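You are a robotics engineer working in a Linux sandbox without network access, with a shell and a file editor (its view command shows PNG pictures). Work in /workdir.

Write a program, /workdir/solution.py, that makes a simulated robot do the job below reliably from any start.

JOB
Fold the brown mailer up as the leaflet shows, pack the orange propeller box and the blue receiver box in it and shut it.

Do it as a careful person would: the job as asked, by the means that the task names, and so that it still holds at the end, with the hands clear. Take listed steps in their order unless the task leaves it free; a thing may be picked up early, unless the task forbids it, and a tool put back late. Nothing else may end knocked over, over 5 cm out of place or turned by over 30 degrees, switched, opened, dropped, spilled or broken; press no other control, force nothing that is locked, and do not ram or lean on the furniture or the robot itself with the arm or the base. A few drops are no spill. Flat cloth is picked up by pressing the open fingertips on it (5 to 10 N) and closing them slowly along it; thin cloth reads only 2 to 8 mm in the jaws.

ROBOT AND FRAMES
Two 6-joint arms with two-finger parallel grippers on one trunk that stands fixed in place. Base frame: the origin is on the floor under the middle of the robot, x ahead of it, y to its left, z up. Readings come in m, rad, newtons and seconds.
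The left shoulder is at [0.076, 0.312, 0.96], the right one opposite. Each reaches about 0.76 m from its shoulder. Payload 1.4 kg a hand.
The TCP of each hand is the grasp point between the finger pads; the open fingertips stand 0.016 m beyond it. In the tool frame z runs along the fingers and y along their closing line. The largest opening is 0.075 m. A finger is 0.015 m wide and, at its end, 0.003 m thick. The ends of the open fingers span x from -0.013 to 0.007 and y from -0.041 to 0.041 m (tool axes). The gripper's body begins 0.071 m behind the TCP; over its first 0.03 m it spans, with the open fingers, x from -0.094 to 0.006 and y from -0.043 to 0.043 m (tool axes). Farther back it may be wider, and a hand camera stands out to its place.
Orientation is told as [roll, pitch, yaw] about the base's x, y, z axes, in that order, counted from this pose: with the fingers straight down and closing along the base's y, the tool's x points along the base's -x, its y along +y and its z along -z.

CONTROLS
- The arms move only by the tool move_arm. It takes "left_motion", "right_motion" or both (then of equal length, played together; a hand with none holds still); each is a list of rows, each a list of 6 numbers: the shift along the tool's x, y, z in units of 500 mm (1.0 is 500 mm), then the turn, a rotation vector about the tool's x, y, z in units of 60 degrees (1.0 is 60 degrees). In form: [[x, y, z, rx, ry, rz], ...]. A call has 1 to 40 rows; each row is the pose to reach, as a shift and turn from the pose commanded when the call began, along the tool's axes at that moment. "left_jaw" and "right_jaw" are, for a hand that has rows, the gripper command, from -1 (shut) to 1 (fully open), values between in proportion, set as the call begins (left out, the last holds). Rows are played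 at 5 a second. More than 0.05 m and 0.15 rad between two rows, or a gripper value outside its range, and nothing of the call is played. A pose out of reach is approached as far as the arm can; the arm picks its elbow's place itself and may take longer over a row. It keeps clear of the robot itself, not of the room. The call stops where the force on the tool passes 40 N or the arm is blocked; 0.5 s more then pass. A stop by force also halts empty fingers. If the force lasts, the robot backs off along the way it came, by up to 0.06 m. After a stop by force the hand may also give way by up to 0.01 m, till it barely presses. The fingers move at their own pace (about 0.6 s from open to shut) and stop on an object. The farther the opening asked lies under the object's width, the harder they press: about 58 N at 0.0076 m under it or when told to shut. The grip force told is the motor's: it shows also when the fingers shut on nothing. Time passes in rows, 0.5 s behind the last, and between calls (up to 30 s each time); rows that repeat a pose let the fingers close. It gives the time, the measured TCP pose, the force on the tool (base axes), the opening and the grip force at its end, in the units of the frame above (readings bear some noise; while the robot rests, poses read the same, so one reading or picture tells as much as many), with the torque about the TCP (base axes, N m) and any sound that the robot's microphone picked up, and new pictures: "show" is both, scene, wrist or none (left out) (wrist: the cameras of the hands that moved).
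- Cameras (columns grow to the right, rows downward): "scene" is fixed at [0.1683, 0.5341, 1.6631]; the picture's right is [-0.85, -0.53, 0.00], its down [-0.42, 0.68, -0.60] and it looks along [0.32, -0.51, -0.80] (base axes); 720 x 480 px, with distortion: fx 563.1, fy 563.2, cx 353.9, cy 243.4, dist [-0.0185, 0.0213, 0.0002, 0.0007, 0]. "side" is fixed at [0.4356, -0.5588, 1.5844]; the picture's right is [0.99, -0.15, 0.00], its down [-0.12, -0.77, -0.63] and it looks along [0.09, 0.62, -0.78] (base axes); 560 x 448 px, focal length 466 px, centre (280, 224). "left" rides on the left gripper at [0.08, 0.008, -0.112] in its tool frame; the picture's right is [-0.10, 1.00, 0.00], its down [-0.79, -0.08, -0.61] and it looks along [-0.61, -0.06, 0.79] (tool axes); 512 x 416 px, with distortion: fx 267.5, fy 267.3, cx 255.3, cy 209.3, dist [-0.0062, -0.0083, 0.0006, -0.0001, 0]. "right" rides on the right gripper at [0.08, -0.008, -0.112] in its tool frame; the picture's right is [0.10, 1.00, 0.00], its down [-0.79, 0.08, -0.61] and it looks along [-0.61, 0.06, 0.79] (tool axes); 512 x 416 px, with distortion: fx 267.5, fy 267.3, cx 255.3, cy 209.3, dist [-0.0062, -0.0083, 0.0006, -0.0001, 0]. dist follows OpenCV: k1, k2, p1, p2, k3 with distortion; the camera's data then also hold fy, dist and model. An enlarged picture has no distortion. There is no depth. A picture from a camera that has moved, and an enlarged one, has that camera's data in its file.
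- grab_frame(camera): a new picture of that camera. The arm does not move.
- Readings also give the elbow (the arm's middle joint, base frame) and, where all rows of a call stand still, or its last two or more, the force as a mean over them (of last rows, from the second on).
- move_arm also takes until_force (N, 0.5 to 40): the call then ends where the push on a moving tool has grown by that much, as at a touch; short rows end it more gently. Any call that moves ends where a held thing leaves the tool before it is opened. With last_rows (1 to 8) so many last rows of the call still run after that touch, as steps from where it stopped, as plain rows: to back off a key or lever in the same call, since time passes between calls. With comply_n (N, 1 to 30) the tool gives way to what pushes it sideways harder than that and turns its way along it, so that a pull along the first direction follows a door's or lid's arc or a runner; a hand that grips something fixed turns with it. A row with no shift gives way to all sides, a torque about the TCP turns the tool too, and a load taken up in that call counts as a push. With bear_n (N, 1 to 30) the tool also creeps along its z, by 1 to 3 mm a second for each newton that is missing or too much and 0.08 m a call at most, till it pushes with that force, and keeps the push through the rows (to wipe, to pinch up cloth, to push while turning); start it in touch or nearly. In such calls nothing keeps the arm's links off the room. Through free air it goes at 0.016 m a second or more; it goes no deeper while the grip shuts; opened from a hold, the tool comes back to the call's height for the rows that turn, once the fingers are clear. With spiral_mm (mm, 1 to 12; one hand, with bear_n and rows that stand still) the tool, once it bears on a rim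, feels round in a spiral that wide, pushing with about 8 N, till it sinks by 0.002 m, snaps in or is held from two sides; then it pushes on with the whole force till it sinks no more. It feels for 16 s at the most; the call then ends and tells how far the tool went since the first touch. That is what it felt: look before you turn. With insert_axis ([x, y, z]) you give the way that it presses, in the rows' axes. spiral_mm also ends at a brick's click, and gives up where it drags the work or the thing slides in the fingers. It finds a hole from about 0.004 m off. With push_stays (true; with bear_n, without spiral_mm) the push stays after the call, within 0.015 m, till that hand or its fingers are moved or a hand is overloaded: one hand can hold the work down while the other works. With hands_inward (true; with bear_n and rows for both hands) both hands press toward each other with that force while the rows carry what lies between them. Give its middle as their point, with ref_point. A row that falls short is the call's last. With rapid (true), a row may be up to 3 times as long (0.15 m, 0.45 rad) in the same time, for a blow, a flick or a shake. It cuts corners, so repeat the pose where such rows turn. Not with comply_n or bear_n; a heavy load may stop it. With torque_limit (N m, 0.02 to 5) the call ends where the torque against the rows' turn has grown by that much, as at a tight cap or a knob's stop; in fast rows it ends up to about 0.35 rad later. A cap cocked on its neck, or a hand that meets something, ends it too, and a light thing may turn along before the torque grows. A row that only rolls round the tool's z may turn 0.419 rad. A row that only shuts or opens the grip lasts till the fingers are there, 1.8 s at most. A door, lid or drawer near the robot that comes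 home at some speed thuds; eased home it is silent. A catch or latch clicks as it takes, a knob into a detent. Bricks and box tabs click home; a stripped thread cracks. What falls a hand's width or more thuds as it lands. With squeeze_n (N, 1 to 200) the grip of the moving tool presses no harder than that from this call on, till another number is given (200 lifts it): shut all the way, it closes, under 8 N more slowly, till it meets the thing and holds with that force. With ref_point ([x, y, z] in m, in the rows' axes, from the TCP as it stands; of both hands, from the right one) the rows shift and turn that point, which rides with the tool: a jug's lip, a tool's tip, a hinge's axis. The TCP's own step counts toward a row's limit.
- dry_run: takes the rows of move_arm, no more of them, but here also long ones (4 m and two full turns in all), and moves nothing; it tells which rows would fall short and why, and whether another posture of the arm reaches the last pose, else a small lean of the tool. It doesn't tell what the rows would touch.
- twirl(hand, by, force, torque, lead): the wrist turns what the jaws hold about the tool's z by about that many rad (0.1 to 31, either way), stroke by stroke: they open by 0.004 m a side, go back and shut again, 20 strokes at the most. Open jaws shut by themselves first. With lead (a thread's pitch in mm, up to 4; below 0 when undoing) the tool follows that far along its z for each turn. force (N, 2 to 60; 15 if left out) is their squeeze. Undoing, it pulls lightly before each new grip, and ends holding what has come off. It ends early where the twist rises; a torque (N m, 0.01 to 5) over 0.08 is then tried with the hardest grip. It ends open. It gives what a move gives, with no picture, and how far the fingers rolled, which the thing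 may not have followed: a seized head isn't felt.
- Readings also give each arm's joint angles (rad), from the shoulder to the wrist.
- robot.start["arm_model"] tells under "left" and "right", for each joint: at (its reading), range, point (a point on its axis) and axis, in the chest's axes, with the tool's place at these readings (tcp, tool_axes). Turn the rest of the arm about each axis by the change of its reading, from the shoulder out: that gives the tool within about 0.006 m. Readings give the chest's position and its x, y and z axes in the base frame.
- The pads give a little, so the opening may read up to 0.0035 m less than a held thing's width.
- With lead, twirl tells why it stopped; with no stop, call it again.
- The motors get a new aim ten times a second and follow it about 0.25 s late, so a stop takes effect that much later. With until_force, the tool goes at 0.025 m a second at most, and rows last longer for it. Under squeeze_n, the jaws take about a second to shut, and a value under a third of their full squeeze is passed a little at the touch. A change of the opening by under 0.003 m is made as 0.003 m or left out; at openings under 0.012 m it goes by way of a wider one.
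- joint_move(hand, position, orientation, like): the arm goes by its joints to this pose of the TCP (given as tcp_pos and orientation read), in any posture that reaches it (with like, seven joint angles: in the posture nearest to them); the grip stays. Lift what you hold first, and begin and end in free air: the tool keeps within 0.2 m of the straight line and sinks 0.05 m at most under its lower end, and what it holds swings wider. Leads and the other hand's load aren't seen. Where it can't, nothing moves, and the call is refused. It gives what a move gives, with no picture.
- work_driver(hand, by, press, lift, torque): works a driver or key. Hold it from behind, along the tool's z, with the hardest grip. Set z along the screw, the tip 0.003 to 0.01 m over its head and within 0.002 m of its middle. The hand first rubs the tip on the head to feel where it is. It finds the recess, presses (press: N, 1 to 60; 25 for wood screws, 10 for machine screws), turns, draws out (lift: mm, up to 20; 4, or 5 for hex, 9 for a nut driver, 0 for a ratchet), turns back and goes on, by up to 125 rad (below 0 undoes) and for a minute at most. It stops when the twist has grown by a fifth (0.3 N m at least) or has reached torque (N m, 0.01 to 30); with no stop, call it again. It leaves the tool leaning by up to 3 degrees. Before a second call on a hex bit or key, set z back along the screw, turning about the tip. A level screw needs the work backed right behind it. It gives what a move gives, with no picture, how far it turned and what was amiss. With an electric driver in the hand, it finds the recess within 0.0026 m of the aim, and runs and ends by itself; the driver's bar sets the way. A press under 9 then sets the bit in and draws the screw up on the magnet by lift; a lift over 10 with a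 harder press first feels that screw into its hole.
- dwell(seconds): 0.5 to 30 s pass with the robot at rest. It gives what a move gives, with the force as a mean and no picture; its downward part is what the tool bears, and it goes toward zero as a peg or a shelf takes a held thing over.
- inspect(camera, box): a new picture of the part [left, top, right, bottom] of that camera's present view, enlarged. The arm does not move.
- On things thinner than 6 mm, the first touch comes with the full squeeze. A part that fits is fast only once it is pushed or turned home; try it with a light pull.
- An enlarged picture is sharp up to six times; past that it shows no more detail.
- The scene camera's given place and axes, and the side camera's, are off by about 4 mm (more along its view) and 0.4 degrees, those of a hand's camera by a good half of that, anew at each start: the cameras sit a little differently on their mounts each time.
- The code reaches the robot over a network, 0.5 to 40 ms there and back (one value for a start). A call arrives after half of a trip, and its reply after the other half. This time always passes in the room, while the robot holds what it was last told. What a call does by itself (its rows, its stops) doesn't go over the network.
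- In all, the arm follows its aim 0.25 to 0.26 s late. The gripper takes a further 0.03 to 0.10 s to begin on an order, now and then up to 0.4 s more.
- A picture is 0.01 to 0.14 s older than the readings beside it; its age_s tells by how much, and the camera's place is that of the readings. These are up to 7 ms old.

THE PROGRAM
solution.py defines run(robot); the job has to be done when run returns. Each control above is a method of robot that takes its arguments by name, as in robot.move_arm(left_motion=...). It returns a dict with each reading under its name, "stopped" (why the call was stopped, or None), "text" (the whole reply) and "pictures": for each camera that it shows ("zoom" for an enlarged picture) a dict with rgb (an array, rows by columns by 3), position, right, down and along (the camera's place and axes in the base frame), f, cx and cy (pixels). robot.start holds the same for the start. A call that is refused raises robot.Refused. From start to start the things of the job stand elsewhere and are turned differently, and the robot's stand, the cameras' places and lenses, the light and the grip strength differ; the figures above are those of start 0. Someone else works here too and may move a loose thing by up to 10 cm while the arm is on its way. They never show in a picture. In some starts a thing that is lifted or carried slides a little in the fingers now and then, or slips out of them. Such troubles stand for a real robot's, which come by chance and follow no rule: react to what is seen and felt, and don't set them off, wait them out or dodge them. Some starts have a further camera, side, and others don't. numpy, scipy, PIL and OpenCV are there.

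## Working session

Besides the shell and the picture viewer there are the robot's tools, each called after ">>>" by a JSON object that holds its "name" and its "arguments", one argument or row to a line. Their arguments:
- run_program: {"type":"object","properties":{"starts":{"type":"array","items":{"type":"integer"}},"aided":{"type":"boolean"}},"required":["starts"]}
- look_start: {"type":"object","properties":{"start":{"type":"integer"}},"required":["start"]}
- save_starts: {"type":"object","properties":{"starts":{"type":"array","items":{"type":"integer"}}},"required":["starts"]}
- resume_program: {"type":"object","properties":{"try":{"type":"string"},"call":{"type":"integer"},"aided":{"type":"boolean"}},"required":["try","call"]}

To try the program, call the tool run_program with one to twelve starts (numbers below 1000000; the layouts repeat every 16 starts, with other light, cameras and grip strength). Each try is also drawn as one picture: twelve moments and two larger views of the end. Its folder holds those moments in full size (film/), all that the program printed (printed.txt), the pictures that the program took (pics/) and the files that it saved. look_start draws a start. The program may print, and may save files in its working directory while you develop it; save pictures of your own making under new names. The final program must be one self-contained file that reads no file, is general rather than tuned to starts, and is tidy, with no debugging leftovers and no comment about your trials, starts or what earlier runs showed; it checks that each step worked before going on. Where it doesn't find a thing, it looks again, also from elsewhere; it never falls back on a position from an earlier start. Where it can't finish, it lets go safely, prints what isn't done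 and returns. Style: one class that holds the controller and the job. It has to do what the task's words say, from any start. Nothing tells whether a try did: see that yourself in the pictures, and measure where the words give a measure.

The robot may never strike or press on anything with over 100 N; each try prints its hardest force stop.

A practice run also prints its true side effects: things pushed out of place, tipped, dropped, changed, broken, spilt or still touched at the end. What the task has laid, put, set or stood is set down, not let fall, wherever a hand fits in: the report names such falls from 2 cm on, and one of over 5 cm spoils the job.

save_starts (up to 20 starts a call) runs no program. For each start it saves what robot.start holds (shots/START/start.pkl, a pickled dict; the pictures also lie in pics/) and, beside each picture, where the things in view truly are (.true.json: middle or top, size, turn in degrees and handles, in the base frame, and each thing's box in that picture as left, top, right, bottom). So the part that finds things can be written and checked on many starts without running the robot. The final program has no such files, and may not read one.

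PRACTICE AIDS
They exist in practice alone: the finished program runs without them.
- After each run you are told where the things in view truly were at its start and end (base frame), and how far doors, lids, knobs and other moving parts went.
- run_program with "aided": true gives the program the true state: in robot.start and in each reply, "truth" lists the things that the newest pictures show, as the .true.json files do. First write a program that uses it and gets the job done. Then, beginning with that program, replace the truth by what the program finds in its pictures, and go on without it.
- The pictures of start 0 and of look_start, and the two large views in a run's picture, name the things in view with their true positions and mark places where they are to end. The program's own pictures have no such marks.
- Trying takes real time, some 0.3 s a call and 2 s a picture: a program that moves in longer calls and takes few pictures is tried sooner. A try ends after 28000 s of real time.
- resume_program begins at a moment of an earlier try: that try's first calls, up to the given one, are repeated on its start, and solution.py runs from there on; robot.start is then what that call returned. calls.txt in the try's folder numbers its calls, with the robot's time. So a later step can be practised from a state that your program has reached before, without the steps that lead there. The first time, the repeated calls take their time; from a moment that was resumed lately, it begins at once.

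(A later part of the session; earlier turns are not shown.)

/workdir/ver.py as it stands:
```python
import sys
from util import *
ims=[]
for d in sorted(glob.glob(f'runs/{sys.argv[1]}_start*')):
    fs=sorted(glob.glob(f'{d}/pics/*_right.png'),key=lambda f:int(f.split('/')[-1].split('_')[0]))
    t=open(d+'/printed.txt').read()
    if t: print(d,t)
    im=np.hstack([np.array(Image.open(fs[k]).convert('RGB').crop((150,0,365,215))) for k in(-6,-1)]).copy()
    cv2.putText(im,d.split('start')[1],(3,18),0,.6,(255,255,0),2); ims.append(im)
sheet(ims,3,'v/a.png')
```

>>> {"name": "run_program", "arguments": {
  "starts": [198,192,193,194,196,199,240,241,242,243,244]
}}

```text
start 198: the program ran to its end; ended at 1549 s after 842 calls; force stops 0; side effects: none; picture: runs/117_start198/film.png
truly, at the start (base frame, m): brown mailer middle [0.424, -0.001, 0.741], turned -61.0 degrees; orange propeller box middle [0.375, 0.277, 0.748], turned 63.0 degrees; brown mailer inside top [0.427, 0.001, 0.742], turned -61.0 degrees; blue receiver box middle [0.571, -0.301, 0.748], turned -44.0 degrees; quadcopter motor middle [0.284, -0.535, 0.754], turned -50.0 degrees; brown mailer left wall top middle [0.353, 0.126, 0.741], turned to -0.0 degrees (shut 90.0, open 0.0); quadcopter motor middle [0.284, -0.47, 0.754], turned 30.0 degrees; yellow flight battery middle [0.359, -0.465, 0.75], turned -78.0 degrees; brown mailer left inner wall middle [0.339, 0.152, 0.741], turned to -0.0 degrees (shut 90.0, open 0.0); brown mailer left outer wall middle [0.368, 0.099, 0.741], turned to -0.0 degrees (shut 90.0, open 0.0); brown mailer left front ear middle [0.305, 0.053, 0.741], turned to -0.0 degrees (shut 90.0, open 0.0); orange propeller middle [0.439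, -0.465, 0.768], turned -95.0 degrees; brown mailer left back ear middle [0.441, 0.129, 0.741], turned to 0.0 degrees (shut 90.0, open 0.0); blue propeller middle [0.494, -0.465, 0.768], turned -92.0 degrees; brown mailer front wall middle [0.355, -0.04, 0.741], turned to 0.0 degrees (shut 90.0, open 0.0); long peg board middle [0.494, -0.465, 0.755], turned -90.0 degrees
truly, at the end (base frame, m): brown mailer middle [0.412, -0.031, 0.741], turned -94.0 degrees; orange propeller box middle [0.44, -0.037, 0.75], turned -94.0 degrees; brown mailer inside top [0.416, -0.031, 0.742], turned -94.0 degrees; blue receiver box middle [0.398, -0.029, 0.75], turned -94.0 degrees; quadcopter motor middle [0.284, -0.47, 0.754], turned 30.0 degrees; yellow flight battery middle [0.359, -0.465, 0.75], turned -78.0 degrees; orange propeller middle [0.439, -0.465, 0.768], turned -95.0 degrees; scrap tray middle [0.419, 0.445, 0.755], turned -90.0 degrees; quadcopter motor middle [0.284, -0.535, 0.754], turned -50.0 degrees; brown mailer right wall top middle [0.406, -0.115, 0.798], turned to 89.5 degrees (shut 90.0, open 0.0); blue propeller middle [0.494, -0.465, 0.768], turned -92.0 degrees; brown mailer right outer wall middle [0.405, -0.117, 0.77], turned to 89.5 degrees (shut 90.0, open 0.0); brown mailer right inner wall middle [0.406, -0.112, 0.77], turned to 89.7 degrees (shut 90.0, open 0.0); brown mailer right lid wing middle [0.406, -0.108, 0.775], turned to 92.1 degrees (shut 90.0, open 0.0); long peg board middle [0.494, -0.465, 0.755], turned -90.0 degrees; white aerial middle [0.549, -0.465, 0.79], turned -90.0 degrees
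truly, parts that move: brown mailer left wall top turns from 90 (shut) to 0 (open) degrees: -0 at the start, -1.3 to 93.8 on the way, 88.8 at the end; brown mailer left inner wall turns from 90 (shut) to 0 (open) degrees: -0 at the start, -0.1 to 108.2 on the way, 90.5 at the end; brown mailer left outer wall turns from 90 (shut) to 0 (open) degrees: -0 at the start, -0.2 to 92.3 on the way, 89.5 at the end; brown mailer left front ear turns from 90 (shut) to 0 (open) degrees: -0 at the start, -24.8 to 150.1 on the way, 89.4 at the end; brown mailer left back ear turns from 90 (shut) to 0 (open) degrees: 0 at the start, -19.6 to 140.9 on the way, 89.5 at the end; brown mailer front wall turns from 90 (shut) to 0 (open) degrees: 0 at the start, 0 to 148.1 on the way, 89.3 at the end; brown mailer right front ear turns from 90 (shut) to 0 (open) degrees: -0 at the start, -24.8 to 149.4 on the way, 89.4 at the end; brown mailer left lid wing turns from 90 (shut) to 0 (open) degrees: 0 at the start, -0.1 to 152 on the way, 90.2 at the end

start 192: the program ran to its end; ended at 1340 s after 740 calls; force stops 0; side effects: none; picture: runs/117_start192/film.png
truly, at the start (base frame, m): brown mailer middle [0.483, 0.06, 0.741], turned -116.0 degrees; orange propeller box middle [0.571, 0.349, 0.748], turned -163.0 degrees; brown mailer inside top [0.487, 0.058, 0.742], turned -116.0 degrees; blue receiver box middle [0.527, -0.27, 0.748], turned 140.0 degrees; brown mailer right inner wall middle [0.406, -0.098, 0.741], turned to -0.0 degrees (shut 90.0, open 0.0); brown mailer right wall top middle [0.419, -0.071, 0.741], turned to -0.0 degrees (shut 90.0, open 0.0); brown mailer right front ear middle [0.367, -0.001, 0.741], turned to -0.0 degrees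 (shut 90.0, open 0.0); brown mailer right outer wall middle [0.433, -0.043, 0.741], turned to -0.0 degrees (shut 90.0, open 0.0); brown mailer right back ear middle [0.507, -0.069, 0.741], turned to 0.0 degrees (shut 90.0, open 0.0); brown mailer front wall middle [0.412, 0.095, 0.741], turned to 0.0 degrees (shut 90.0, open 0.0); brown mailer right lid wing middle [0.583, -0.099, 0.741], turned to 0.0 degrees (shut 90.0, open 0.0); brown mailer back wall middle [0.555, 0.025, 0.741], turned to -0.0 degrees (shut 90.0, open 0.0); brown mailer left front ear middle [0.46, 0.189, 0.741], turned to -0.0 degrees (shut 90.0, open 0.0); brown mailer lid middle [0.625, -0.01, 0.741], turned to -0.0 degrees (shut 90.0, open 0.0); arm middle [0.506, 0.705, 0.763], turned -140.0 degrees; brown mailer left outer wall middle [0.533, 0.163, 0.741], turned to -0.0 degrees (shut 90.0, open 0.0)
truly, at the end (base frame, m): brown mailer middle [0.406, -0.021, 0.741], turned -94.0 degrees; orange propeller box middle [0.436, -0.024, 0.75], turned 86.0 degrees; brown mailer inside top [0.41, -0.021, 0.742], turned -94.0 degrees; blue receiver box middle [0.393, -0.018, 0.75], turned 86.0 degrees; quadcopter motor middle [0.434, -0.42, 0.754], turned 30.0 degrees; quadcopter motor middle [0.434, -0.485, 0.754], turned -50.0 degrees; brown mailer right wall top middle [0.4, -0.104, 0.798], turned to 89.1 degrees (shut 90.0, open 0.0); yellow flight battery middle [0.509, -0.415, 0.75], turned -78.0 degrees; brown mailer right outer wall middle [0.4, -0.106, 0.77], turned to 89.5 degrees (shut 90.0, open 0.0); brown mailer right inner wall middle [0.4, -0.101, 0.77], turned to 90.1 degrees (shut 90.0, open 0.0); brown mailer right lid wing middle [0.4, -0.098, 0.775], turned to 89.0 degrees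 (shut 90.0, open 0.0); brown mailer left wall top middle [0.412, 0.063, 0.798], turned to 87.5 degrees (shut 90.0, open 0.0); brown mailer left front ear middle [0.383, 0.065, 0.768], turned to 89.4 degrees (shut 90.0, open 0.0); brown mailer left outer wall middle [0.412, 0.065, 0.77], turned to 89.5 degrees (shut 90.0, open 0.0); brown mailer left inner wall middle [0.412, 0.06, 0.77], turned to 91.7 degrees (shut 90.0, open 0.0); brown mailer left lid wing middle [0.411, 0.056, 0.775], turned to 91.8 degrees (shut 90.0, open 0.0)
truly, parts that move: brown mailer right inner wall turns from 90 (shut) to 0 (open) degrees: -0 at the start, -0.5 to 109 on the way, 90.1 at the end; brown mailer right wall top turns from 90 (shut) to 0 (open) degrees: -0 at the start, -3.5 to 103.5 on the way, 89.1 at the end; brown mailer right front ear turns from 90 (shut) to 0 (open) degrees: -0 at the start, -18.9 to 145.9 on the way, 89.4 at the end; brown mailer right outer wall turns from 90 (shut) to 0 (open) degrees: -0 at the start, -0.3 to 90.8 on the way, 89.5 at the end; brown mailer right back ear turns from 90 (shut) to 0 (open) degrees: 0 at the start, -15.8 to 140.7 on the way, 89.4 at the end; brown mailer front wall turns from 90 (shut) to 0 (open) degrees: 0 at the start, 0 to 146.1 on the way, 89.4 at the end; brown mailer right lid wing turns from 90 (shut) to 0 (open) degrees: 0 at the start, 0 to 149.5 on the way, 89 at the end; brown mailer back wall turns from 90 (shut) to 0 (open) degrees: -0 at the start, -0.1 to 148.2 on the way, 91 at the end

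start 193: the program ran to its end; ended at 1361 s after 743 calls; force stops 1, the hardest at 40 N; side effects: none; picture: runs/117_start193/film.png
truly, at the start (base frame, m): brown mailer middle [0.324, -0.042, 0.741], turned -89.0 degrees; orange propeller box middle [0.477, 0.256, 0.748], turned -166.0 degrees; brown mailer inside top [0.328, -0.042, 0.742], turned -89.0 degrees; blue receiver box middle [0.359, -0.35, 0.748], turned -15.0 degrees; brown mailer right inner wall middle [0.328, -0.217, 0.741], turned to -0.0 degrees (shut 90.0, open 0.0); brown mailer right wall top middle [0.327, -0.187, 0.741], turned to -0.0 degrees (shut 90.0, open 0.0); brown mailer right outer wall middle [0.327, -0.157, 0.741], turned to -0.0 degrees (shut 90.0, open 0.0); brown mailer right front ear middle [0.249, -0.149, 0.741], turned to -0.0 degrees (shut 90.0, open 0.0); brown mailer right back ear middle [0.404, -0.146, 0.741], turned to 0.0 degrees (shut 90.0, open 0.0); scrap tray middle [0.419, 0.445, 0.755], turned -90.0 degrees; brown mailer right lid wing middle [0.485, -0.137, 0.741], turned to 0.0 degrees (shut 90.0, open 0.0); brown mailer front wall middle [0.245, -0.044, 0.741], turned to 0.0 degrees (shut 90.0, open 0.0); brown mailer back wall middle [0.404, -0.04, 0.741], turned to -0.0 degrees (shut 90.0, open 0.0); arm middle [0.356, 0.655, 0.763], turned -140.0 degrees; gold thumb nut middle [0.409, 0.646, 0.768], turned -90.0 degrees; yellow flight battery middle [0.359, -0.465, 0.75], turned -78.0 degrees
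truly, at the end (base frame, m): brown mailer middle [0.409, -0.029, 0.741], turned -93.0 degrees; orange propeller box middle [0.439, -0.03, 0.75], turned 87.0 degrees; brown mailer inside top [0.413, -0.029, 0.742], turned -93.0 degrees; blue receiver box middle [0.397, -0.025, 0.75], turned -93.0 degrees; quadcopter motor middle [0.284, -0.47, 0.754], turned 30.0 degrees; yellow flight battery middle [0.359, -0.465, 0.75], turned -78.0 degrees; scrap tray middle [0.419, 0.445, 0.755], turned -90.0 degrees; orange propeller middle [0.439, -0.465, 0.768], turned -95.0 degrees; quadcopter motor middle [0.284, -0.535, 0.754], turned -50.0 degrees; brown mailer right wall top middle [0.404, -0.112, 0.798], turned to 89.7 degrees (shut 90.0, open 0.0); brown mailer right front ear middle [0.375, -0.111, 0.768], turned to 89.4 degrees (shut 90.0, open 0.0); blue propeller middle [0.494, -0.465, 0.768], turned -92.0 degrees; brown mailer right outer wall middle [0.404, -0.115, 0.77], turned to 89.5 degrees (shut 90.0, open 0.0); brown mailer right lid wing middle [0.404, -0.107, 0.775], turned to 89.0 degrees (shut 90.0, open 0.0); brown mailer right inner wall middle [0.404, -0.11, 0.77], turned to 89.6 degrees (shut 90.0, open 0.0); long peg board middle [0.494, -0.465, 0.755], turned -90.0 degrees
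truly, parts that move: brown mailer right inner wall turns from 90 (shut) to 0 (open) degrees: -0 at the start, -0.5 to 106 on the way, 89.6 at the end; brown mailer right wall top turns from 90 (shut) to 0 (open) degrees: -0 at the start, -0.3 to 103.8 on the way, 89.7 at the end; brown mailer right outer wall turns from 90 (shut) to 0 (open) degrees: -0 at the start, -0.2 to 91.8 on the way, 89.5 at the end; brown mailer right front ear turns from 90 (shut) to 0 (open) degrees: -0 at the start, -11.6 to 148.4 on the way, 89.4 at the end; brown mailer right back ear turns from 90 (shut) to 0 (open) degrees: 0 at the start, -17.6 to 140.7 on the way, 89.4 at the end; brown mailer right lid wing turns from 90 (shut) to 0 (open) degrees: 0 at the start, 0 to 149.6 on the way, 89 at the end; brown mailer front wall turns from 90 (shut) to 0 (open) degrees: 0 at the start, 0 to 143.6 on the way, 89.3 at the end; brown mailer back wall turns from 90 (shut) to 0 (open) degrees: -0 at the start, -0.2 to 148.5 on the way, 91.1 at the end

start 194: the program ran to its end; ended at 1370 s after 735 calls; force stops 0; side effects: none; picture: runs/117_start194/film.png
truly, at the start (base frame, m): brown mailer middle [0.392, -0.06, 0.741], turned -84.0 degrees; orange propeller box middle [0.579, 0.179, 0.748], turned 143.0 degrees; brown mailer inside top [0.396, -0.06, 0.742], turned -84.0 degrees; blue receiver box middle [0.53, -0.328, 0.748], turned -76.0 degrees; arm middle [0.406, 0.555, 0.763], turned -140.0 degrees; gold thumb nut middle [0.459, 0.546, 0.768], turned -90.0 degrees; top deck middle [0.459, 0.6, 0.766], turned -90.0 degrees; quadcopter motor middle [0.334, -0.57, 0.754], turned 30.0 degrees; carbon bottom plate middle [0.459, 0.6, 0.754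], turned -90.0 degrees; scrap tray middle [0.469, 0.345, 0.755], turned -90.0 degrees; arm middle [0.512, 0.555, 0.763], turned -40.0 degrees; arm middle [0.406, 0.645, 0.763], turned 140.0 degrees; gold thumb nut middle [0.459, 0.654, 0.768], turned -90.0 degrees; quadcopter motor middle [0.334, -0.635, 0.754], turned -50.0 degrees; yellow flight battery middle [0.409, -0.565, 0.75], turned -78.0 degrees; arm middle [0.512, 0.645, 0.763], turned 40.0 degrees
truly, at the end (base frame, m): brown mailer middle [0.412, -0.068, 0.741], turned -93.0 degrees; orange propeller box middle [0.442, -0.07, 0.75], turned 87.0 degrees; brown mailer inside top [0.416, -0.069, 0.742], turned -93.0 degrees; blue receiver box middle [0.4, -0.065, 0.75], turned -93.0 degrees; brown mailer right wall top middle [0.407, -0.152, 0.798], turned to 88.6 degrees (shut 90.0, open 0.0); scrap tray middle [0.469, 0.345, 0.755], turned -90.0 degrees; brown mailer right outer wall middle [0.407, -0.154, 0.77], turned to 89.5 degrees (shut 90.0, open 0.0); brown mailer right inner wall middle [0.408, -0.149, 0.77], turned to 90.7 degrees (shut 90.0, open 0.0); brown mailer right lid wing middle [0.407, -0.145, 0.775], turned to 91.5 degrees (shut 90.0, open 0.0); arm middle [0.406, 0.555, 0.763], turned -140.0 degrees; quadcopter motor middle [0.334, -0.57, 0.754], turned 30.0 degrees; gold thumb nut middle [0.459, 0.546, 0.768], turned -90.0 degrees; brown mailer lid middle [0.412, -0.068, 0.796], turned to 91.2 degrees (shut 90.0, open 0.0); brown mailer front wall middle [0.361, -0.066, 0.769], turned to 89.2 degrees (shut 90.0, open 0.0); brown mailer tuck flap middle [0.363, -0.066, 0.768], turned to 88.4 degrees (shut 90.0, open 0.0); yellow flight battery middle [0.409, -0.565, 0.75], turned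 -78.0 degrees
truly, parts that move: brown mailer right inner wall turns from 90 (shut) to 0 (open) degrees: -0 at the start, -0.1 to 107.6 on the way, 90.7 at the end; brown mailer right front ear turns from 90 (shut) to 0 (open) degrees: -0 at the start, -10 to 148.4 on the way, 89.4 at the end; brown mailer right wall top turns from 90 (shut) to 0 (open) degrees: -0 at the start, -0 to 103.5 on the way, 88.6 at the end; brown mailer right outer wall turns from 90 (shut) to 0 (open) degrees: -0 at the start, -0.3 to 92.8 on the way, 89.5 at the end; brown mailer left inner wall turns from 90 (shut) to 0 (open) degrees: -0 at the start, -0.1 to 108.5 on the way, 90.8 at the end; brown mailer right back ear turns from 90 (shut) to 0 (open) degrees: 0 at the start, -20.6 to 145.4 on the way, 89.4 at the end; brown mailer left wall top turns from 90 (shut) to 0 (open) degrees: -0 at the start, -0.2 to 91.7 on the way, 88.4 at the end; brown mailer left back ear turns from 90 (shut) to 0 (open) degrees: 0 at the start, -20.6 to 139.2 on the way, 89.5 at the end

start 196: the program ran to its end; ended at 1464 s after 782 calls; force stops 0; side effects: none; picture: runs/117_start196/film.png
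truly, at the start (base frame, m): brown mailer middle [0.464, -0.021, 0.741], turned -172.0 degrees; orange propeller box middle [0.525, 0.203, 0.748], turned 83.0 degrees; brown mailer inside top [0.465, -0.025, 0.742], turned -172.0 degrees; blue receiver box middle [0.522, -0.341, 0.748], turned 143.0 degrees; quadcopter motor middle [0.334, -0.52, 0.754], turned 30.0 degrees; arm middle [0.406, 0.605, 0.763], turned -140.0 degrees; quadcopter motor middle [0.334, -0.585, 0.754], turned -50.0 degrees; yellow flight battery middle [0.409, -0.515, 0.75], turned -78.0 degrees; scrap tray middle [0.469, 0.395, 0.755], turned -90.0 degrees; gold thumb nut middle [0.459, 0.596, 0.768], turned -90.0 degrees; orange propeller middle [0.489, -0.515, 0.768], turned -95.0 degrees; top deck middle [0.459, 0.65, 0.766], turned -90.0 degrees; carbon bottom plate middle [0.459, 0.65, 0.754], turned -90.0 degrees; arm middle [0.405, 0.695, 0.763], turned 140.0 degrees; arm middle [0.512, 0.606, 0.763], turned -40.0 degrees; gold thumb nut middle [0.459, 0.704, 0.768], turned -90.0 degrees
truly, at the end (base frame, m): brown mailer middle [0.419, -0.041, 0.741], turned -94.0 degrees; orange propeller box middle [0.449, -0.046, 0.75], turned -94.0 degrees; blue receiver box middle [0.407, -0.04, 0.75], turned -94.0 degrees; scrap tray middle [0.469, 0.395, 0.755], turned -90.0 degrees; quadcopter motor middle [0.334, -0.52, 0.754], turned 30.0 degrees; brown mailer right wall top middle [0.413, -0.125, 0.798], turned to 88.4 degrees (shut 90.0, open 0.0); brown mailer right front ear middle [0.384, -0.123, 0.768], turned to 89.4 degrees (shut 90.0, open 0.0); yellow flight battery middle [0.409, -0.515, 0.75], turned -78.0 degrees; brown mailer right outer wall middle [0.413, -0.127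, 0.77], turned to 89.5 degrees (shut 90.0, open 0.0); brown mailer right inner wall middle [0.414, -0.122, 0.77], turned to 90.9 degrees (shut 90.0, open 0.0); brown mailer right lid wing middle [0.414, -0.119, 0.775], turned to 90.3 degrees (shut 90.0, open 0.0); orange propeller middle [0.489, -0.515, 0.768], turned -95.0 degrees; arm middle [0.406, 0.605, 0.763], turned -140.0 degrees; brown mailer left wall top middle [0.425, 0.042, 0.798], turned to 94.3 degrees (shut 90.0, open 0.0); brown mailer front wall middle [0.368, -0.038, 0.769], turned to 89.4 degrees (shut 90.0, open 0.0); brown mailer lid middle [0.419, -0.041, 0.796], turned to 91.4 degrees (shut 90.0, open 0.0)
truly, parts that move: brown mailer right lid wing turns from 90 (shut) to 0 (open) degrees: 0 at the start, 0 to 152.2 on the way, 90.3 at the end; brown mailer tuck flap turns from 90 (shut) to 0 (open) degrees: -0 at the start, -0 to 113.6 on the way, 88.2 at the end; brown mailer right back ear turns from 90 (shut) to 0 (open) degrees: 0 at the start, -21.1 to 142 on the way, 89.4 at the end; brown mailer lid turns from 90 (shut) to 0 (open) degrees: -0 at the start, -60 to 91.4 on the way, 91.4 at the end; brown mailer right inner wall turns from 90 (shut) to 0 (open) degrees: -0 at the start, -0.1 to 103.8 on the way, 90.9 at the end; brown mailer front wall turns from 90 (shut) to 0 (open) degrees: 0 at the start, 0 to 145 on the way, 89.4 at the end; brown mailer left front ear turns from 90 (shut) to 0 (open) degrees: -0 at the start, -14.4 to 149.5 on the way, 89.4 at the end; brown mailer left outer wall turns from 90 (shut) to 0 (open) degrees: -0 at the start, -0.3 to 93.1 on the way, 89.5 at the end

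start 199: the program ran to its end; ended at 1354 s after 752 calls; force stops 0; side effects: none; picture: runs/117_start199/film.png
truly, at the start (base frame, m): brown mailer middle [0.337, 0.014, 0.741], turned 175.0 degrees; orange propeller box middle [0.365, 0.201, 0.748], turned -11.0 degrees; brown mailer inside top [0.336, 0.01, 0.742], turned 175.0 degrees; blue receiver box middle [0.405, -0.323, 0.748], turned 58.0 degrees; brown mailer front wall middle [0.344, 0.093, 0.741], turned to 0.0 degrees (shut 90.0, open 0.0); brown mailer right front ear middle [0.239, 0.101, 0.741], turned to -0.0 degrees (shut 90.0, open 0.0); brown mailer right outer wall middle [0.223, 0.024, 0.741], turned to -0.0 degrees (shut 90.0, open 0.0); brown mailer left front ear middle [0.449, 0.082, 0.741], turned to -0.0 degrees (shut 90.0, open 0.0); brown mailer right wall top middle [0.192, 0.027, 0.741], turned to -0.0 degrees (shut 90.0, open 0.0); brown mailer lid middle [0.323, -0.143, 0.741], turned to -0.0 degrees (shut 90.0, open 0.0); brown mailer left outer wall middle [0.451, 0.004, 0.741], turned to -0.0 degrees (shut 90.0, open 0.0); brown mailer back wall middle [0.33, -0.065, 0.741], turned to -0.0 degrees (shut 90.0, open 0.0); brown mailer right inner wall middle [0.162, 0.03, 0.741], turned to -0.0 degrees (shut 90.0, open 0.0); brown mailer right lid wing middle [0.224, -0.135, 0.741], turned to 0.0 degrees (shut 90.0, open 0.0); brown mailer tuck flap middle [0.316, -0.218, 0.741], turned to -0.0 degrees (shut 90.0, open 0.0); brown mailer right back ear middle [0.225, -0.054, 0.741], turned to 0.0 degrees (shut 90.0, open 0.0)
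truly, at the end (base frame, m): brown mailer middle [0.425, -0.024, 0.741], turned -93.0 degrees; orange propeller box middle [0.45, -0.027, 0.75], turned -93.0 degrees; brown mailer inside top [0.429, -0.024, 0.742], turned -93.0 degrees; blue receiver box middle [0.407, -0.019, 0.75], turned 87.0 degrees; yellow flight battery middle [0.309, -0.465, 0.75], turned -78.0 degrees; scrap tray middle [0.369, 0.445, 0.755], turned -90.0 degrees; orange propeller middle [0.389, -0.465, 0.768], turned -95.0 degrees; blue propeller middle [0.444, -0.465, 0.768], turned -92.0 degrees; long peg board middle [0.444, -0.465, 0.755], turned -90.0 degrees; white aerial middle [0.499, -0.465, 0.79], turned -90.0 degrees; brown mailer right wall top middle [0.42, -0.107, 0.798], turned to 88.8 degrees (shut 90.0, open 0.0); brown mailer right outer wall middle [0.42, -0.109, 0.77], turned to 89.5 degrees (shut 90.0, open 0.0); brown mailer right inner wall middle [0.421, -0.104, 0.77], turned to 90.5 degrees (shut 90.0, open 0.0); brown mailer left wall top middle [0.429, 0.06, 0.798], turned to 87.0 degrees (shut 90.0, open 0.0); brown mailer left front ear middle [0.4, 0.061, 0.768], turned to 89.4 degrees (shut 90.0, open 0.0); brown mailer left outer wall middle [0.43, 0.062, 0.77], turned to 89.5 degrees (shut 90.0, open 0.0)
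truly, parts that move: brown mailer front wall turns from 90 (shut) to 0 (open) degrees: 0 at the start, 0 to 147.2 on the way, 89.4 at the end; brown mailer right front ear turns from 90 (shut) to 0 (open) degrees: -0 at the start, -22.2 to 149.5 on the way, 89.4 at the end; brown mailer right outer wall turns from 90 (shut) to 0 (open) degrees: -0 at the start, -0.3 to 92.8 on the way, 89.5 at the end; brown mailer left front ear turns from 90 (shut) to 0 (open) degrees: -0 at the start, -22.2 to 148.7 on the way, 89.4 at the end; brown mailer right wall top turns from 90 (shut) to 0 (open) degrees: -0 at the start, -0.7 to 103.6 on the way, 88.8 at the end; brown mailer lid turns from 90 (shut) to 0 (open) degrees: -0 at the start, -60.4 to 91.4 on the way, 91.4 at the end; brown mailer left outer wall turns from 90 (shut) to 0 (open) degrees: -0 at the start, -0.2 to 92.2 on the way, 89.5 at the end; brown mailer back wall turns from 90 (shut) to 0 (open) degrees: -0 at the start, -0.2 to 150 on the way, 91 at the end

start 240: the program ran to its end; ended at 1427 s after 787 calls; force stops 0; side effects: none; picture: runs/117_start240/film.png
truly, at the start (base frame, m): brown mailer middle [0.483, 0.06, 0.741], turned -116.0 degrees; orange propeller box middle [0.571, 0.349, 0.748], turned -163.0 degrees; brown mailer inside top [0.487, 0.058, 0.742], turned -116.0 degrees; blue receiver box middle [0.527, -0.27, 0.748], turned 140.0 degrees; brown mailer right inner wall middle [0.406, -0.098, 0.741], turned to -0.0 degrees (shut 90.0, open 0.0); brown mailer right wall top middle [0.419, -0.071, 0.741], turned to -0.0 degrees (shut 90.0, open 0.0); brown mailer right front ear middle [0.367, -0.001, 0.741], turned to -0.0 degrees (shut 90.0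, open 0.0); brown mailer right outer wall middle [0.433, -0.043, 0.741], turned to -0.0 degrees (shut 90.0, open 0.0); brown mailer right back ear middle [0.507, -0.069, 0.741], turned to 0.0 degrees (shut 90.0, open 0.0); brown mailer front wall middle [0.412, 0.095, 0.741], turned to 0.0 degrees (shut 90.0, open 0.0); brown mailer right lid wing middle [0.583, -0.099, 0.741], turned to 0.0 degrees (shut 90.0, open 0.0); brown mailer back wall middle [0.555, 0.025, 0.741], turned to -0.0 degrees (shut 90.0, open 0.0); brown mailer lid middle [0.625, -0.01, 0.741], turned to -0.0 degrees (shut 90.0, open 0.0); brown mailer left front ear middle [0.46, 0.189, 0.741], turned to -0.0 degrees (shut 90.0, open 0.0); quadcopter motor middle [0.434, -0.42, 0.754], turned 30.0 degrees; brown mailer left outer wall middle [0.533, 0.163, 0.741], turned to -0.0 degrees (shut 90.0, open 0.0)
truly, at the end (base frame, m): blue receiver box middle [0.4, -0.027, 0.75], turned 87.0 degrees; quadcopter motor middle [0.434, -0.42, 0.754], turned 30.0 degrees; quadcopter motor middle [0.434, -0.485, 0.754], turned -50.0 degrees; brown mailer right wall top middle [0.407, -0.109, 0.798], turned to 89.4 degrees (shut 90.0, open 0.0); brown mailer right front ear middle [0.378, -0.107, 0.768], turned to 89.4 degrees (shut 90.0, open 0.0); yellow flight battery middle [0.509, -0.415, 0.75], turned -78.0 degrees; brown mailer right outer wall middle [0.407, -0.111, 0.77], turned to 89.5 degrees (shut 90.0, open 0.0); brown mailer right lid wing middle [0.407, -0.103, 0.775], turned to 89.0 degrees (shut 90.0, open 0.0); brown mailer right inner wall middle [0.407, -0.106, 0.77], turned to 89.8 degrees (shut 90.0, open 0.0); brown mailer left wall top middle [0.416, 0.059, 0.798], turned to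 87.2 degrees (shut 90.0, open 0.0); brown mailer left front ear middle [0.387, 0.06, 0.768], turned to 89.4 degrees (shut 90.0, open 0.0); brown mailer left outer wall middle [0.416, 0.061, 0.77], turned to 89.5 degrees (shut 90.0, open 0.0); brown mailer left inner wall middle [0.416, 0.056, 0.77], turned to 92.1 degrees (shut 90.0, open 0.0); brown mailer left lid wing middle [0.415, 0.053, 0.775], turned to 89.7 degrees (shut 90.0, open 0.0); orange propeller middle [0.589, -0.415, 0.768], turned -95.0 degrees; brown mailer lid middle [0.412, -0.025, 0.796], turned to 91.2 degrees (shut 90.0, open 0.0)
truly, parts that move: brown mailer right inner wall turns from 90 (shut) to 0 (open) degrees: -0 at the start, -0.4 to 106.3 on the way, 89.8 at the end; brown mailer right wall top turns from 90 (shut) to 0 (open) degrees: -0 at the start, -0.2 to 103.8 on the way, 89.4 at the end; brown mailer right front ear turns from 90 (shut) to 0 (open) degrees: -0 at the start, -9 to 149.3 on the way, 89.4 at the end; brown mailer right outer wall turns from 90 (shut) to 0 (open) degrees: -0 at the start, -0.3 to 90.5 on the way, 89.5 at the end; brown mailer right back ear turns from 90 (shut) to 0 (open) degrees: 0 at the start, -14.9 to 133.7 on the way, 89.4 at the end; brown mailer front wall turns from 90 (shut) to 0 (open) degrees: 0 at the start, 0 to 142.3 on the way, 89.3 at the end; brown mailer right lid wing turns from 90 (shut) to 0 (open) degrees: 0 at the start, 0 to 143.9 on the way, 89 at the end; brown mailer back wall turns from 90 (shut) to 0 (open) degrees: -0 at the start, -0.2 to 147.9 on the way, 91.1 at the end

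start 241: the program ran to its end; ended at 1266 s after 695 calls; force stops 0; side effects: none; picture: runs/117_start241/film.png
truly, at the start (base frame, m): brown mailer middle [0.324, -0.042, 0.741], turned -89.0 degrees; orange propeller box middle [0.477, 0.256, 0.748], turned -166.0 degrees; brown mailer inside top [0.328, -0.042, 0.742], turned -89.0 degrees; blue receiver box middle [0.359, -0.35, 0.748], turned -15.0 degrees; brown mailer right inner wall middle [0.328, -0.217, 0.741], turned to -0.0 degrees (shut 90.0, open 0.0); brown mailer right wall top middle [0.327, -0.187, 0.741], turned to -0.0 degrees (shut 90.0, open 0.0); brown mailer right outer wall middle [0.327, -0.157, 0.741], turned to -0.0 degrees (shut 90.0, open 0.0); scrap tray middle [0.419, 0.445, 0.755], turned -90.0 degrees; brown mailer right back ear middle [0.404, -0.146, 0.741], turned to 0.0 degrees (shut 90.0, open 0.0); brown mailer right front ear middle [0.249, -0.149, 0.741], turned to -0.0 degrees (shut 90.0, open 0.0); arm middle [0.356, 0.655, 0.763], turned -140.0 degrees; brown mailer right lid wing middle [0.485, -0.137, 0.741], turned to 0.0 degrees (shut 90.0, open 0.0); brown mailer back wall middle [0.404, -0.04, 0.741], turned to -0.0 degrees (shut 90.0, open 0.0); brown mailer front wall middle [0.245, -0.044, 0.741], turned to 0.0 degrees (shut 90.0, open 0.0); gold thumb nut middle [0.409, 0.646, 0.768], turned -90.0 degrees; brown mailer lid middle [0.482, -0.038, 0.741], turned to -0.0 degrees (shut 90.0, open 0.0)
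truly, at the end (base frame, m): brown mailer middle [0.406, -0.023, 0.741], turned -93.0 degrees; orange propeller box middle [0.436, -0.023, 0.75], turned 87.0 degrees; brown mailer inside top [0.41, -0.023, 0.742], turned -93.0 degrees; blue receiver box middle [0.394, -0.019, 0.75], turned -93.0 degrees; quadcopter motor middle [0.284, -0.47, 0.754], turned 30.0 degrees; yellow flight battery middle [0.359, -0.465, 0.75], turned -78.0 degrees; scrap tray middle [0.419, 0.445, 0.755], turned -90.0 degrees; orange propeller middle [0.439, -0.465, 0.768], turned -95.0 degrees; quadcopter motor middle [0.284, -0.535, 0.754], turned -50.0 degrees; brown mailer right wall top middle [0.401, -0.107, 0.798], turned to 91.2 degrees (shut 90.0, open 0.0); blue propeller middle [0.494, -0.465, 0.768], turned -92.0 degrees; brown mailer right outer wall middle [0.401, -0.109, 0.77], turned to 89.5 degrees (shut 90.0, open 0.0); brown mailer right inner wall middle [0.401, -0.104, 0.77], turned to 88.1 degrees (shut 90.0, open 0.0); brown mailer right lid wing middle [0.402, -0.1, 0.775], turned to 92.2 degrees (shut 90.0, open 0.0); long peg board middle [0.494, -0.465, 0.755], turned -90.0 degrees; white aerial middle [0.549, -0.465, 0.79], turned -90.0 degrees
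truly, parts that move: brown mailer right inner wall turns from 90 (shut) to 0 (open) degrees: -0 at the start, -0.1 to 108.7 on the way, 88.1 at the end; brown mailer right wall top turns from 90 (shut) to 0 (open) degrees: -0 at the start, -1 to 103.6 on the way, 91.2 at the end; brown mailer right outer wall turns from 90 (shut) to 0 (open) degrees: -0 at the start, -0.2 to 92 on the way, 89.5 at the end; brown mailer right back ear turns from 90 (shut) to 0 (open) degrees: 0 at the start, -18.1 to 145.4 on the way, 89.4 at the end; brown mailer right front ear turns from 90 (shut) to 0 (open) degrees: -0 at the start, -19.6 to 146.4 on the way, 89.4 at the end; brown mailer right lid wing turns from 90 (shut) to 0 (open) degrees: 0 at the start, 0 to 155.2 on the way, 92.2 at the end; brown mailer back wall turns from 90 (shut) to 0 (open) degrees: -0 at the start, -0.1 to 148.6 on the way, 90.9 at the end; brown mailer front wall turns from 90 (shut) to 0 (open) degrees: 0 at the start, 0 to 146.3 on the way, 89.4 at the end

start 242: the program ran to its end; ended at 1325 s after 723 calls; force stops 0; side effects: none; picture: runs/117_start242/film.png
truly, at the start (base frame, m): brown mailer middle [0.392, -0.06, 0.741], turned -84.0 degrees; orange propeller box middle [0.579, 0.179, 0.748], turned 143.0 degrees; brown mailer inside top [0.396, -0.06, 0.742], turned -84.0 degrees; blue receiver box middle [0.53, -0.328, 0.748], turned -76.0 degrees; quadcopter motor middle [0.334, -0.57, 0.754], turned 30.0 degrees; quadcopter motor middle [0.334, -0.635, 0.754], turned -50.0 degrees; yellow flight battery middle [0.409, -0.565, 0.75], turned -78.0 degrees; arm middle [0.406, 0.555, 0.763], turned -140.0 degrees; orange propeller middle [0.489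, -0.565, 0.768], turned -95.0 degrees; gold thumb nut middle [0.459, 0.546, 0.768], turned -90.0 degrees; scrap tray middle [0.469, 0.345, 0.755], turned -90.0 degrees; blue propeller middle [0.544, -0.565, 0.768], turned -92.0 degrees; top deck middle [0.459, 0.6, 0.766], turned -90.0 degrees; carbon bottom plate middle [0.459, 0.6, 0.754], turned -90.0 degrees; long peg board middle [0.544, -0.565, 0.755], turned -90.0 degrees; arm middle [0.406, 0.645, 0.763], turned 140.0 degrees
truly, at the end (base frame, m): brown mailer middle [0.42, -0.069, 0.741], turned -93.0 degrees; orange propeller box middle [0.45, -0.073, 0.75], turned 87.0 degrees; brown mailer inside top [0.424, -0.069, 0.742], turned -93.0 degrees; blue receiver box middle [0.408, -0.066, 0.75], turned -93.0 degrees; scrap tray middle [0.469, 0.345, 0.755], turned -90.0 degrees; brown mailer right wall top middle [0.416, -0.152, 0.798], turned to 90.3 degrees (shut 90.0, open 0.0); brown mailer right front ear middle [0.387, -0.151, 0.768], turned to 89.4 degrees (shut 90.0, open 0.0); brown mailer right outer wall middle [0.415, -0.155, 0.77], turned to 89.5 degrees (shut 90.0, open 0.0); brown mailer right lid wing middle [0.416, -0.146, 0.775], turned to 90.8 degrees (shut 90.0, open 0.0); brown mailer right inner wall middle [0.416, -0.149, 0.77], turned to 88.9 degrees (shut 90.0, open 0.0); arm middle [0.406, 0.555, 0.763], turned -140.0 degrees; quadcopter motor middle [0.334, -0.57, 0.754], turned 30.0 degrees; gold thumb nut middle [0.459, 0.546, 0.768], turned -90.0 degrees; yellow flight battery middle [0.409, -0.565, 0.75], turned -78.0 degrees; brown mailer lid middle [0.42, -0.069, 0.796], turned to 91.2 degrees (shut 90.0, open 0.0); brown mailer front wall middle [0.369, -0.066, 0.769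], turned to 89.3 degrees (shut 90.0, open 0.0)
truly, parts that move: brown mailer right inner wall turns from 90 (shut) to 0 (open) degrees: -0 at the start, -0.6 to 106.2 on the way, 88.9 at the end; brown mailer right front ear turns from 90 (shut) to 0 (open) degrees: -0 at the start, -14.2 to 151.3 on the way, 89.4 at the end; brown mailer right wall top turns from 90 (shut) to 0 (open) degrees: -0 at the start, -2.6 to 103.4 on the way, 90.3 at the end; brown mailer right outer wall turns from 90 (shut) to 0 (open) degrees: -0 at the start, -0.2 to 92.1 on the way, 89.5 at the end; brown mailer left inner wall turns from 90 (shut) to 0 (open) degrees: -0 at the start, -0.2 to 109.2 on the way, 90.9 at the end; brown mailer right back ear turns from 90 (shut) to 0 (open) degrees: 0 at the start, -19.6 to 141.9 on the way, 89.4 at the end; brown mailer left wall top turns from 90 (shut) to 0 (open) degrees: -0 at the start, -0.2 to 93.8 on the way, 88.3 at the end; brown mailer left back ear turns from 90 (shut) to 0 (open) degrees: 0 at the start, -19.6 to 141.2 on the way, 89.5 at the end

start 243: the program ran to its end; ended at 1480 s after 804 calls; force stops 0; side effects: none; picture: runs/117_start243/film.png
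truly, at the start (base frame, m): brown mailer middle [0.299, 0.006, 0.741], turned -110.0 degrees; orange propeller box middle [0.519, 0.227, 0.748], turned 118.0 degrees; brown mailer inside top [0.302, 0.005, 0.742], turned -110.0 degrees; blue receiver box middle [0.32, -0.282, 0.748], turned 29.0 degrees; scrap tray middle [0.369, 0.495, 0.755], turned -90.0 degrees; brown mailer right back ear middle [0.336, -0.12, 0.741], turned to 0.0 degrees (shut 90.0, open 0.0); brown mailer right outer wall middle [0.26, -0.102, 0.741], turned to -0.0 degrees (shut 90.0, open 0.0); brown mailer right wall top middle [0.25, -0.131, 0.741], turned to -0.0 degrees (shut 90.0, open 0.0); brown mailer right inner wall middle [0.24, -0.159, 0.741], turned to -0.0 degrees (shut 90.0, open 0.0); brown mailer right lid wing middle [0.415, -0.14, 0.741], turned to 0.0 degrees (shut 90.0, open 0.0); brown mailer back wall middle [0.374, -0.021, 0.741], turned to -0.0 degrees (shut 90.0, open 0.0); brown mailer right front ear middle [0.19, -0.067, 0.741], turned to -0.0 degrees (shut 90.0, open 0.0); gold thumb nut middle [0.359, 0.696, 0.768], turned -90.0 degrees; arm middle [0.306, 0.705, 0.763], turned -140.0 degrees; brown mailer lid middle [0.447, -0.047, 0.741], turned to -0.0 degrees (shut 90.0, open 0.0); brown mailer front wall middle [0.224, 0.033, 0.741], turned to 0.0 degrees (shut 90.0, open 0.0)
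truly, at the end (base frame, m): brown mailer middle [0.411, -0.024, 0.741], turned -94.0 degrees; orange propeller box middle [0.439, -0.028, 0.75], turned 87.0 degrees; brown mailer inside top [0.415, -0.025, 0.742], turned -94.0 degrees; blue receiver box middle [0.395, -0.024, 0.75], turned 87.0 degrees; yellow flight battery middle [0.309, -0.415, 0.75], turned -78.0 degrees; orange propeller middle [0.389, -0.415, 0.768], turned -95.0 degrees; quadcopter motor middle [0.234, -0.42, 0.754], turned 30.0 degrees; blue propeller middle [0.444, -0.415, 0.768], turned -92.0 degrees; quadcopter motor middle [0.234, -0.485, 0.754], turned -50.0 degrees; long peg board middle [0.444, -0.415, 0.755], turned -90.0 degrees; white aerial middle [0.499, -0.415, 0.79], turned -90.0 degrees; scrap tray middle [0.369, 0.495, 0.755], turned -90.0 degrees; brown mailer right wall top middle [0.405, -0.108, 0.798], turned to 88.1 degrees (shut 90.0, open 0.0); brown mailer right outer wall middle [0.405, -0.11, 0.77], turned to 89.5 degrees (shut 90.0, open 0.0); brown mailer right inner wall middle [0.405, -0.105, 0.77], turned to 91.2 degrees (shut 90.0, open 0.0); brown mailer right lid wing middle [0.406, -0.101, 0.775], turned to 91.6 degrees (shut 90.0, open 0.0)
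truly, parts that move: brown mailer right back ear turns from 90 (shut) to 0 (open) degrees: 0 at the start, -21.2 to 142.1 on the way, 89.4 at the end; brown mailer right outer wall turns from 90 (shut) to 0 (open) degrees: -0 at the start, -0.2 to 91.2 on the way, 89.5 at the end; brown mailer right wall top turns from 90 (shut) to 0 (open) degrees: -0 at the start, -0.3 to 103.6 on the way, 88.1 at the end; brown mailer right inner wall turns from 90 (shut) to 0 (open) degrees: -0 at the start, -0.2 to 106.9 on the way, 91.2 at the end; brown mailer right lid wing turns from 90 (shut) to 0 (open) degrees: 0 at the start, 0 to 154.3 on the way, 91.6 at the end; brown mailer back wall turns from 90 (shut) to 0 (open) degrees: -0 at the start, -0.4 to 149.7 on the way, 90.9 at the end; brown mailer right front ear turns from 90 (shut) to 0 (open) degrees: -0 at the start, -17.8 to 147.7 on the way, 89.4 at the end; brown mailer lid turns from 90 (shut) to 0 (open) degrees: -0 at the start, -60.2 to 91.5 on the way, 91.5 at the end

start 244: the program ran to its end; ended at 1315 s after 706 calls; force stops 0; side effects: none; picture: runs/117_start244/film.png
truly, at the start (base frame, m): brown mailer middle [0.464, -0.021, 0.741], turned -173.0 degrees; orange propeller box middle [0.525, 0.203, 0.748], turned 83.0 degrees; brown mailer inside top [0.465, -0.025, 0.742], turned -173.0 degrees; blue receiver box middle [0.522, -0.341, 0.748], turned 143.0 degrees; arm middle [0.406, 0.605, 0.763], turned -140.0 degrees; quadcopter motor middle [0.334, -0.52, 0.754], turned 30.0 degrees; scrap tray middle [0.469, 0.395, 0.755], turned -90.0 degrees; quadcopter motor middle [0.334, -0.585, 0.754], turned -50.0 degrees; gold thumb nut middle [0.459, 0.596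, 0.768], turned -90.0 degrees; yellow flight battery middle [0.409, -0.515, 0.75], turned -78.0 degrees; top deck middle [0.459, 0.65, 0.766], turned -90.0 degrees; carbon bottom plate middle [0.459, 0.65, 0.754], turned -90.0 degrees; orange propeller middle [0.489, -0.515, 0.768], turned -95.0 degrees; arm middle [0.406, 0.695, 0.763], turned 140.0 degrees; arm middle [0.512, 0.605, 0.763], turned -40.0 degrees; gold thumb nut middle [0.459, 0.704, 0.768], turned -90.0 degrees
truly, at the end (base frame, m): brown mailer middle [0.412, -0.044, 0.741], turned -92.0 degrees; orange propeller box middle [0.442, -0.046, 0.75], turned -92.0 degrees; brown mailer inside top [0.416, -0.044, 0.742], turned -92.0 degrees; blue receiver box middle [0.4, -0.04, 0.75], turned -92.0 degrees; scrap tray middle [0.469, 0.395, 0.755], turned -90.0 degrees; quadcopter motor middle [0.334, -0.52, 0.754], turned 30.0 degrees; brown mailer right wall top middle [0.409, -0.127, 0.798], turned to 87.8 degrees (shut 90.0, open 0.0); brown mailer right outer wall middle [0.409, -0.13, 0.77], turned to 89.5 degrees (shut 90.0, open 0.0); yellow flight battery middle [0.409, -0.515, 0.75], turned -78.0 degrees; brown mailer right inner wall middle [0.409, -0.124, 0.77], turned to 91.5 degrees (shut 90.0, open 0.0); brown mailer right lid wing middle [0.409, -0.121, 0.775], turned to 90.5 degrees (shut 90.0, open 0.0); orange propeller middle [0.489, -0.515, 0.768], turned -95.0 degrees; quadcopter motor middle [0.334, -0.585, 0.754], turned -50.0 degrees; arm middle [0.406, 0.605, 0.763], turned -140.0 degrees; brown mailer front wall middle [0.36, -0.042, 0.769], turned to 89.4 degrees (shut 90.0, open 0.0); brown mailer tuck flap middle [0.362, -0.042, 0.768], turned to 88.2 degrees (shut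 90.0, open 0.0)
truly, parts that move: brown mailer right lid wing turns from 90 (shut) to 0 (open) degrees: 0 at the start, 0 to 152.6 on the way, 90.5 at the end; brown mailer tuck flap turns from 90 (shut) to 0 (open) degrees: -0 at the start, -0 to 117.5 on the way, 88.2 at the end; brown mailer right back ear turns from 90 (shut) to 0 (open) degrees: 0 at the start, -19.3 to 144.7 on the way, 89.4 at the end; brown mailer lid turns from 90 (shut) to 0 (open) degrees: -0 at the start, -60.2 to 91.4 on the way, 91.4 at the end; brown mailer right inner wall turns from 90 (shut) to 0 (open) degrees: -0 at the start, -0.5 to 107.8 on the way, 91.5 at the end; brown mailer right wall top turns from 90 (shut) to 0 (open) degrees: -0 at the start, -2.8 to 103.8 on the way, 87.8 at the end; brown mailer front wall turns from 90 (shut) to 0 (open) degrees: 0 at the start, 0 to 143.8 on the way, 89.4 at the end; brown mailer left front ear turns from 90 (shut) to 0 (open) degrees: -0 at the start, -12 to 149.8 on the way, 89.4 at the end
```

```bash
cd /workdir && timeout 60 python ver.py 117; for d in runs/117_start*; do echo "$d: $(wc -c < $d/printed.txt) $(head -c 300 $d/printed.txt)"; done; cmp solution.py final_117.py && echo same; grep -n "open(\|pickle\|truth\|imwrite\|\.save(" solution.py | head
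```

```text
runs/117_start192: 0 
runs/117_start193: 0 
runs/117_start194: 0 
runs/117_start196: 0 
runs/117_start198: 0 
runs/117_start199: 0 
runs/117_start240: 0 
runs/117_start241: 0 
runs/117_start242: 0 
runs/117_start243: 0 
runs/117_start244: 0 
same
```

View /workdir/v/a.png

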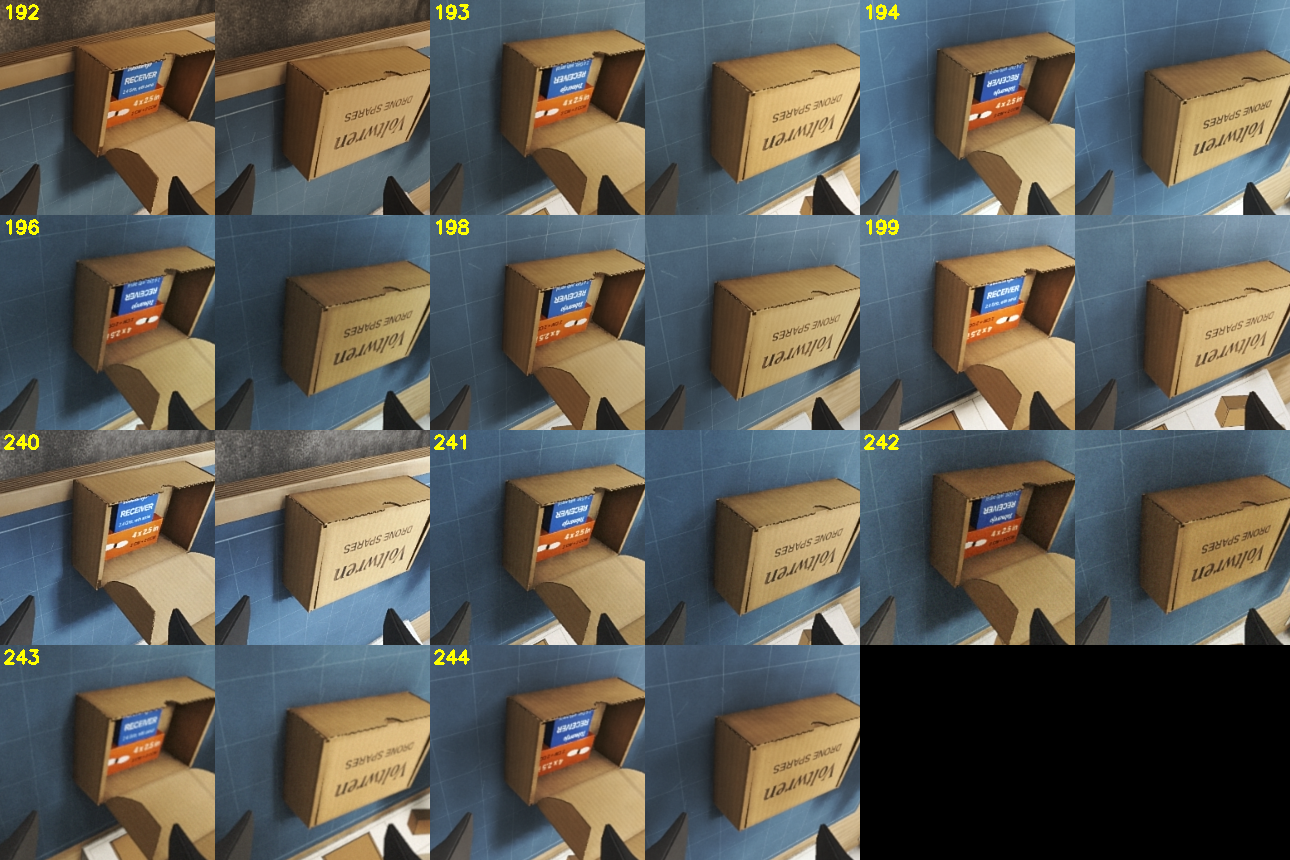

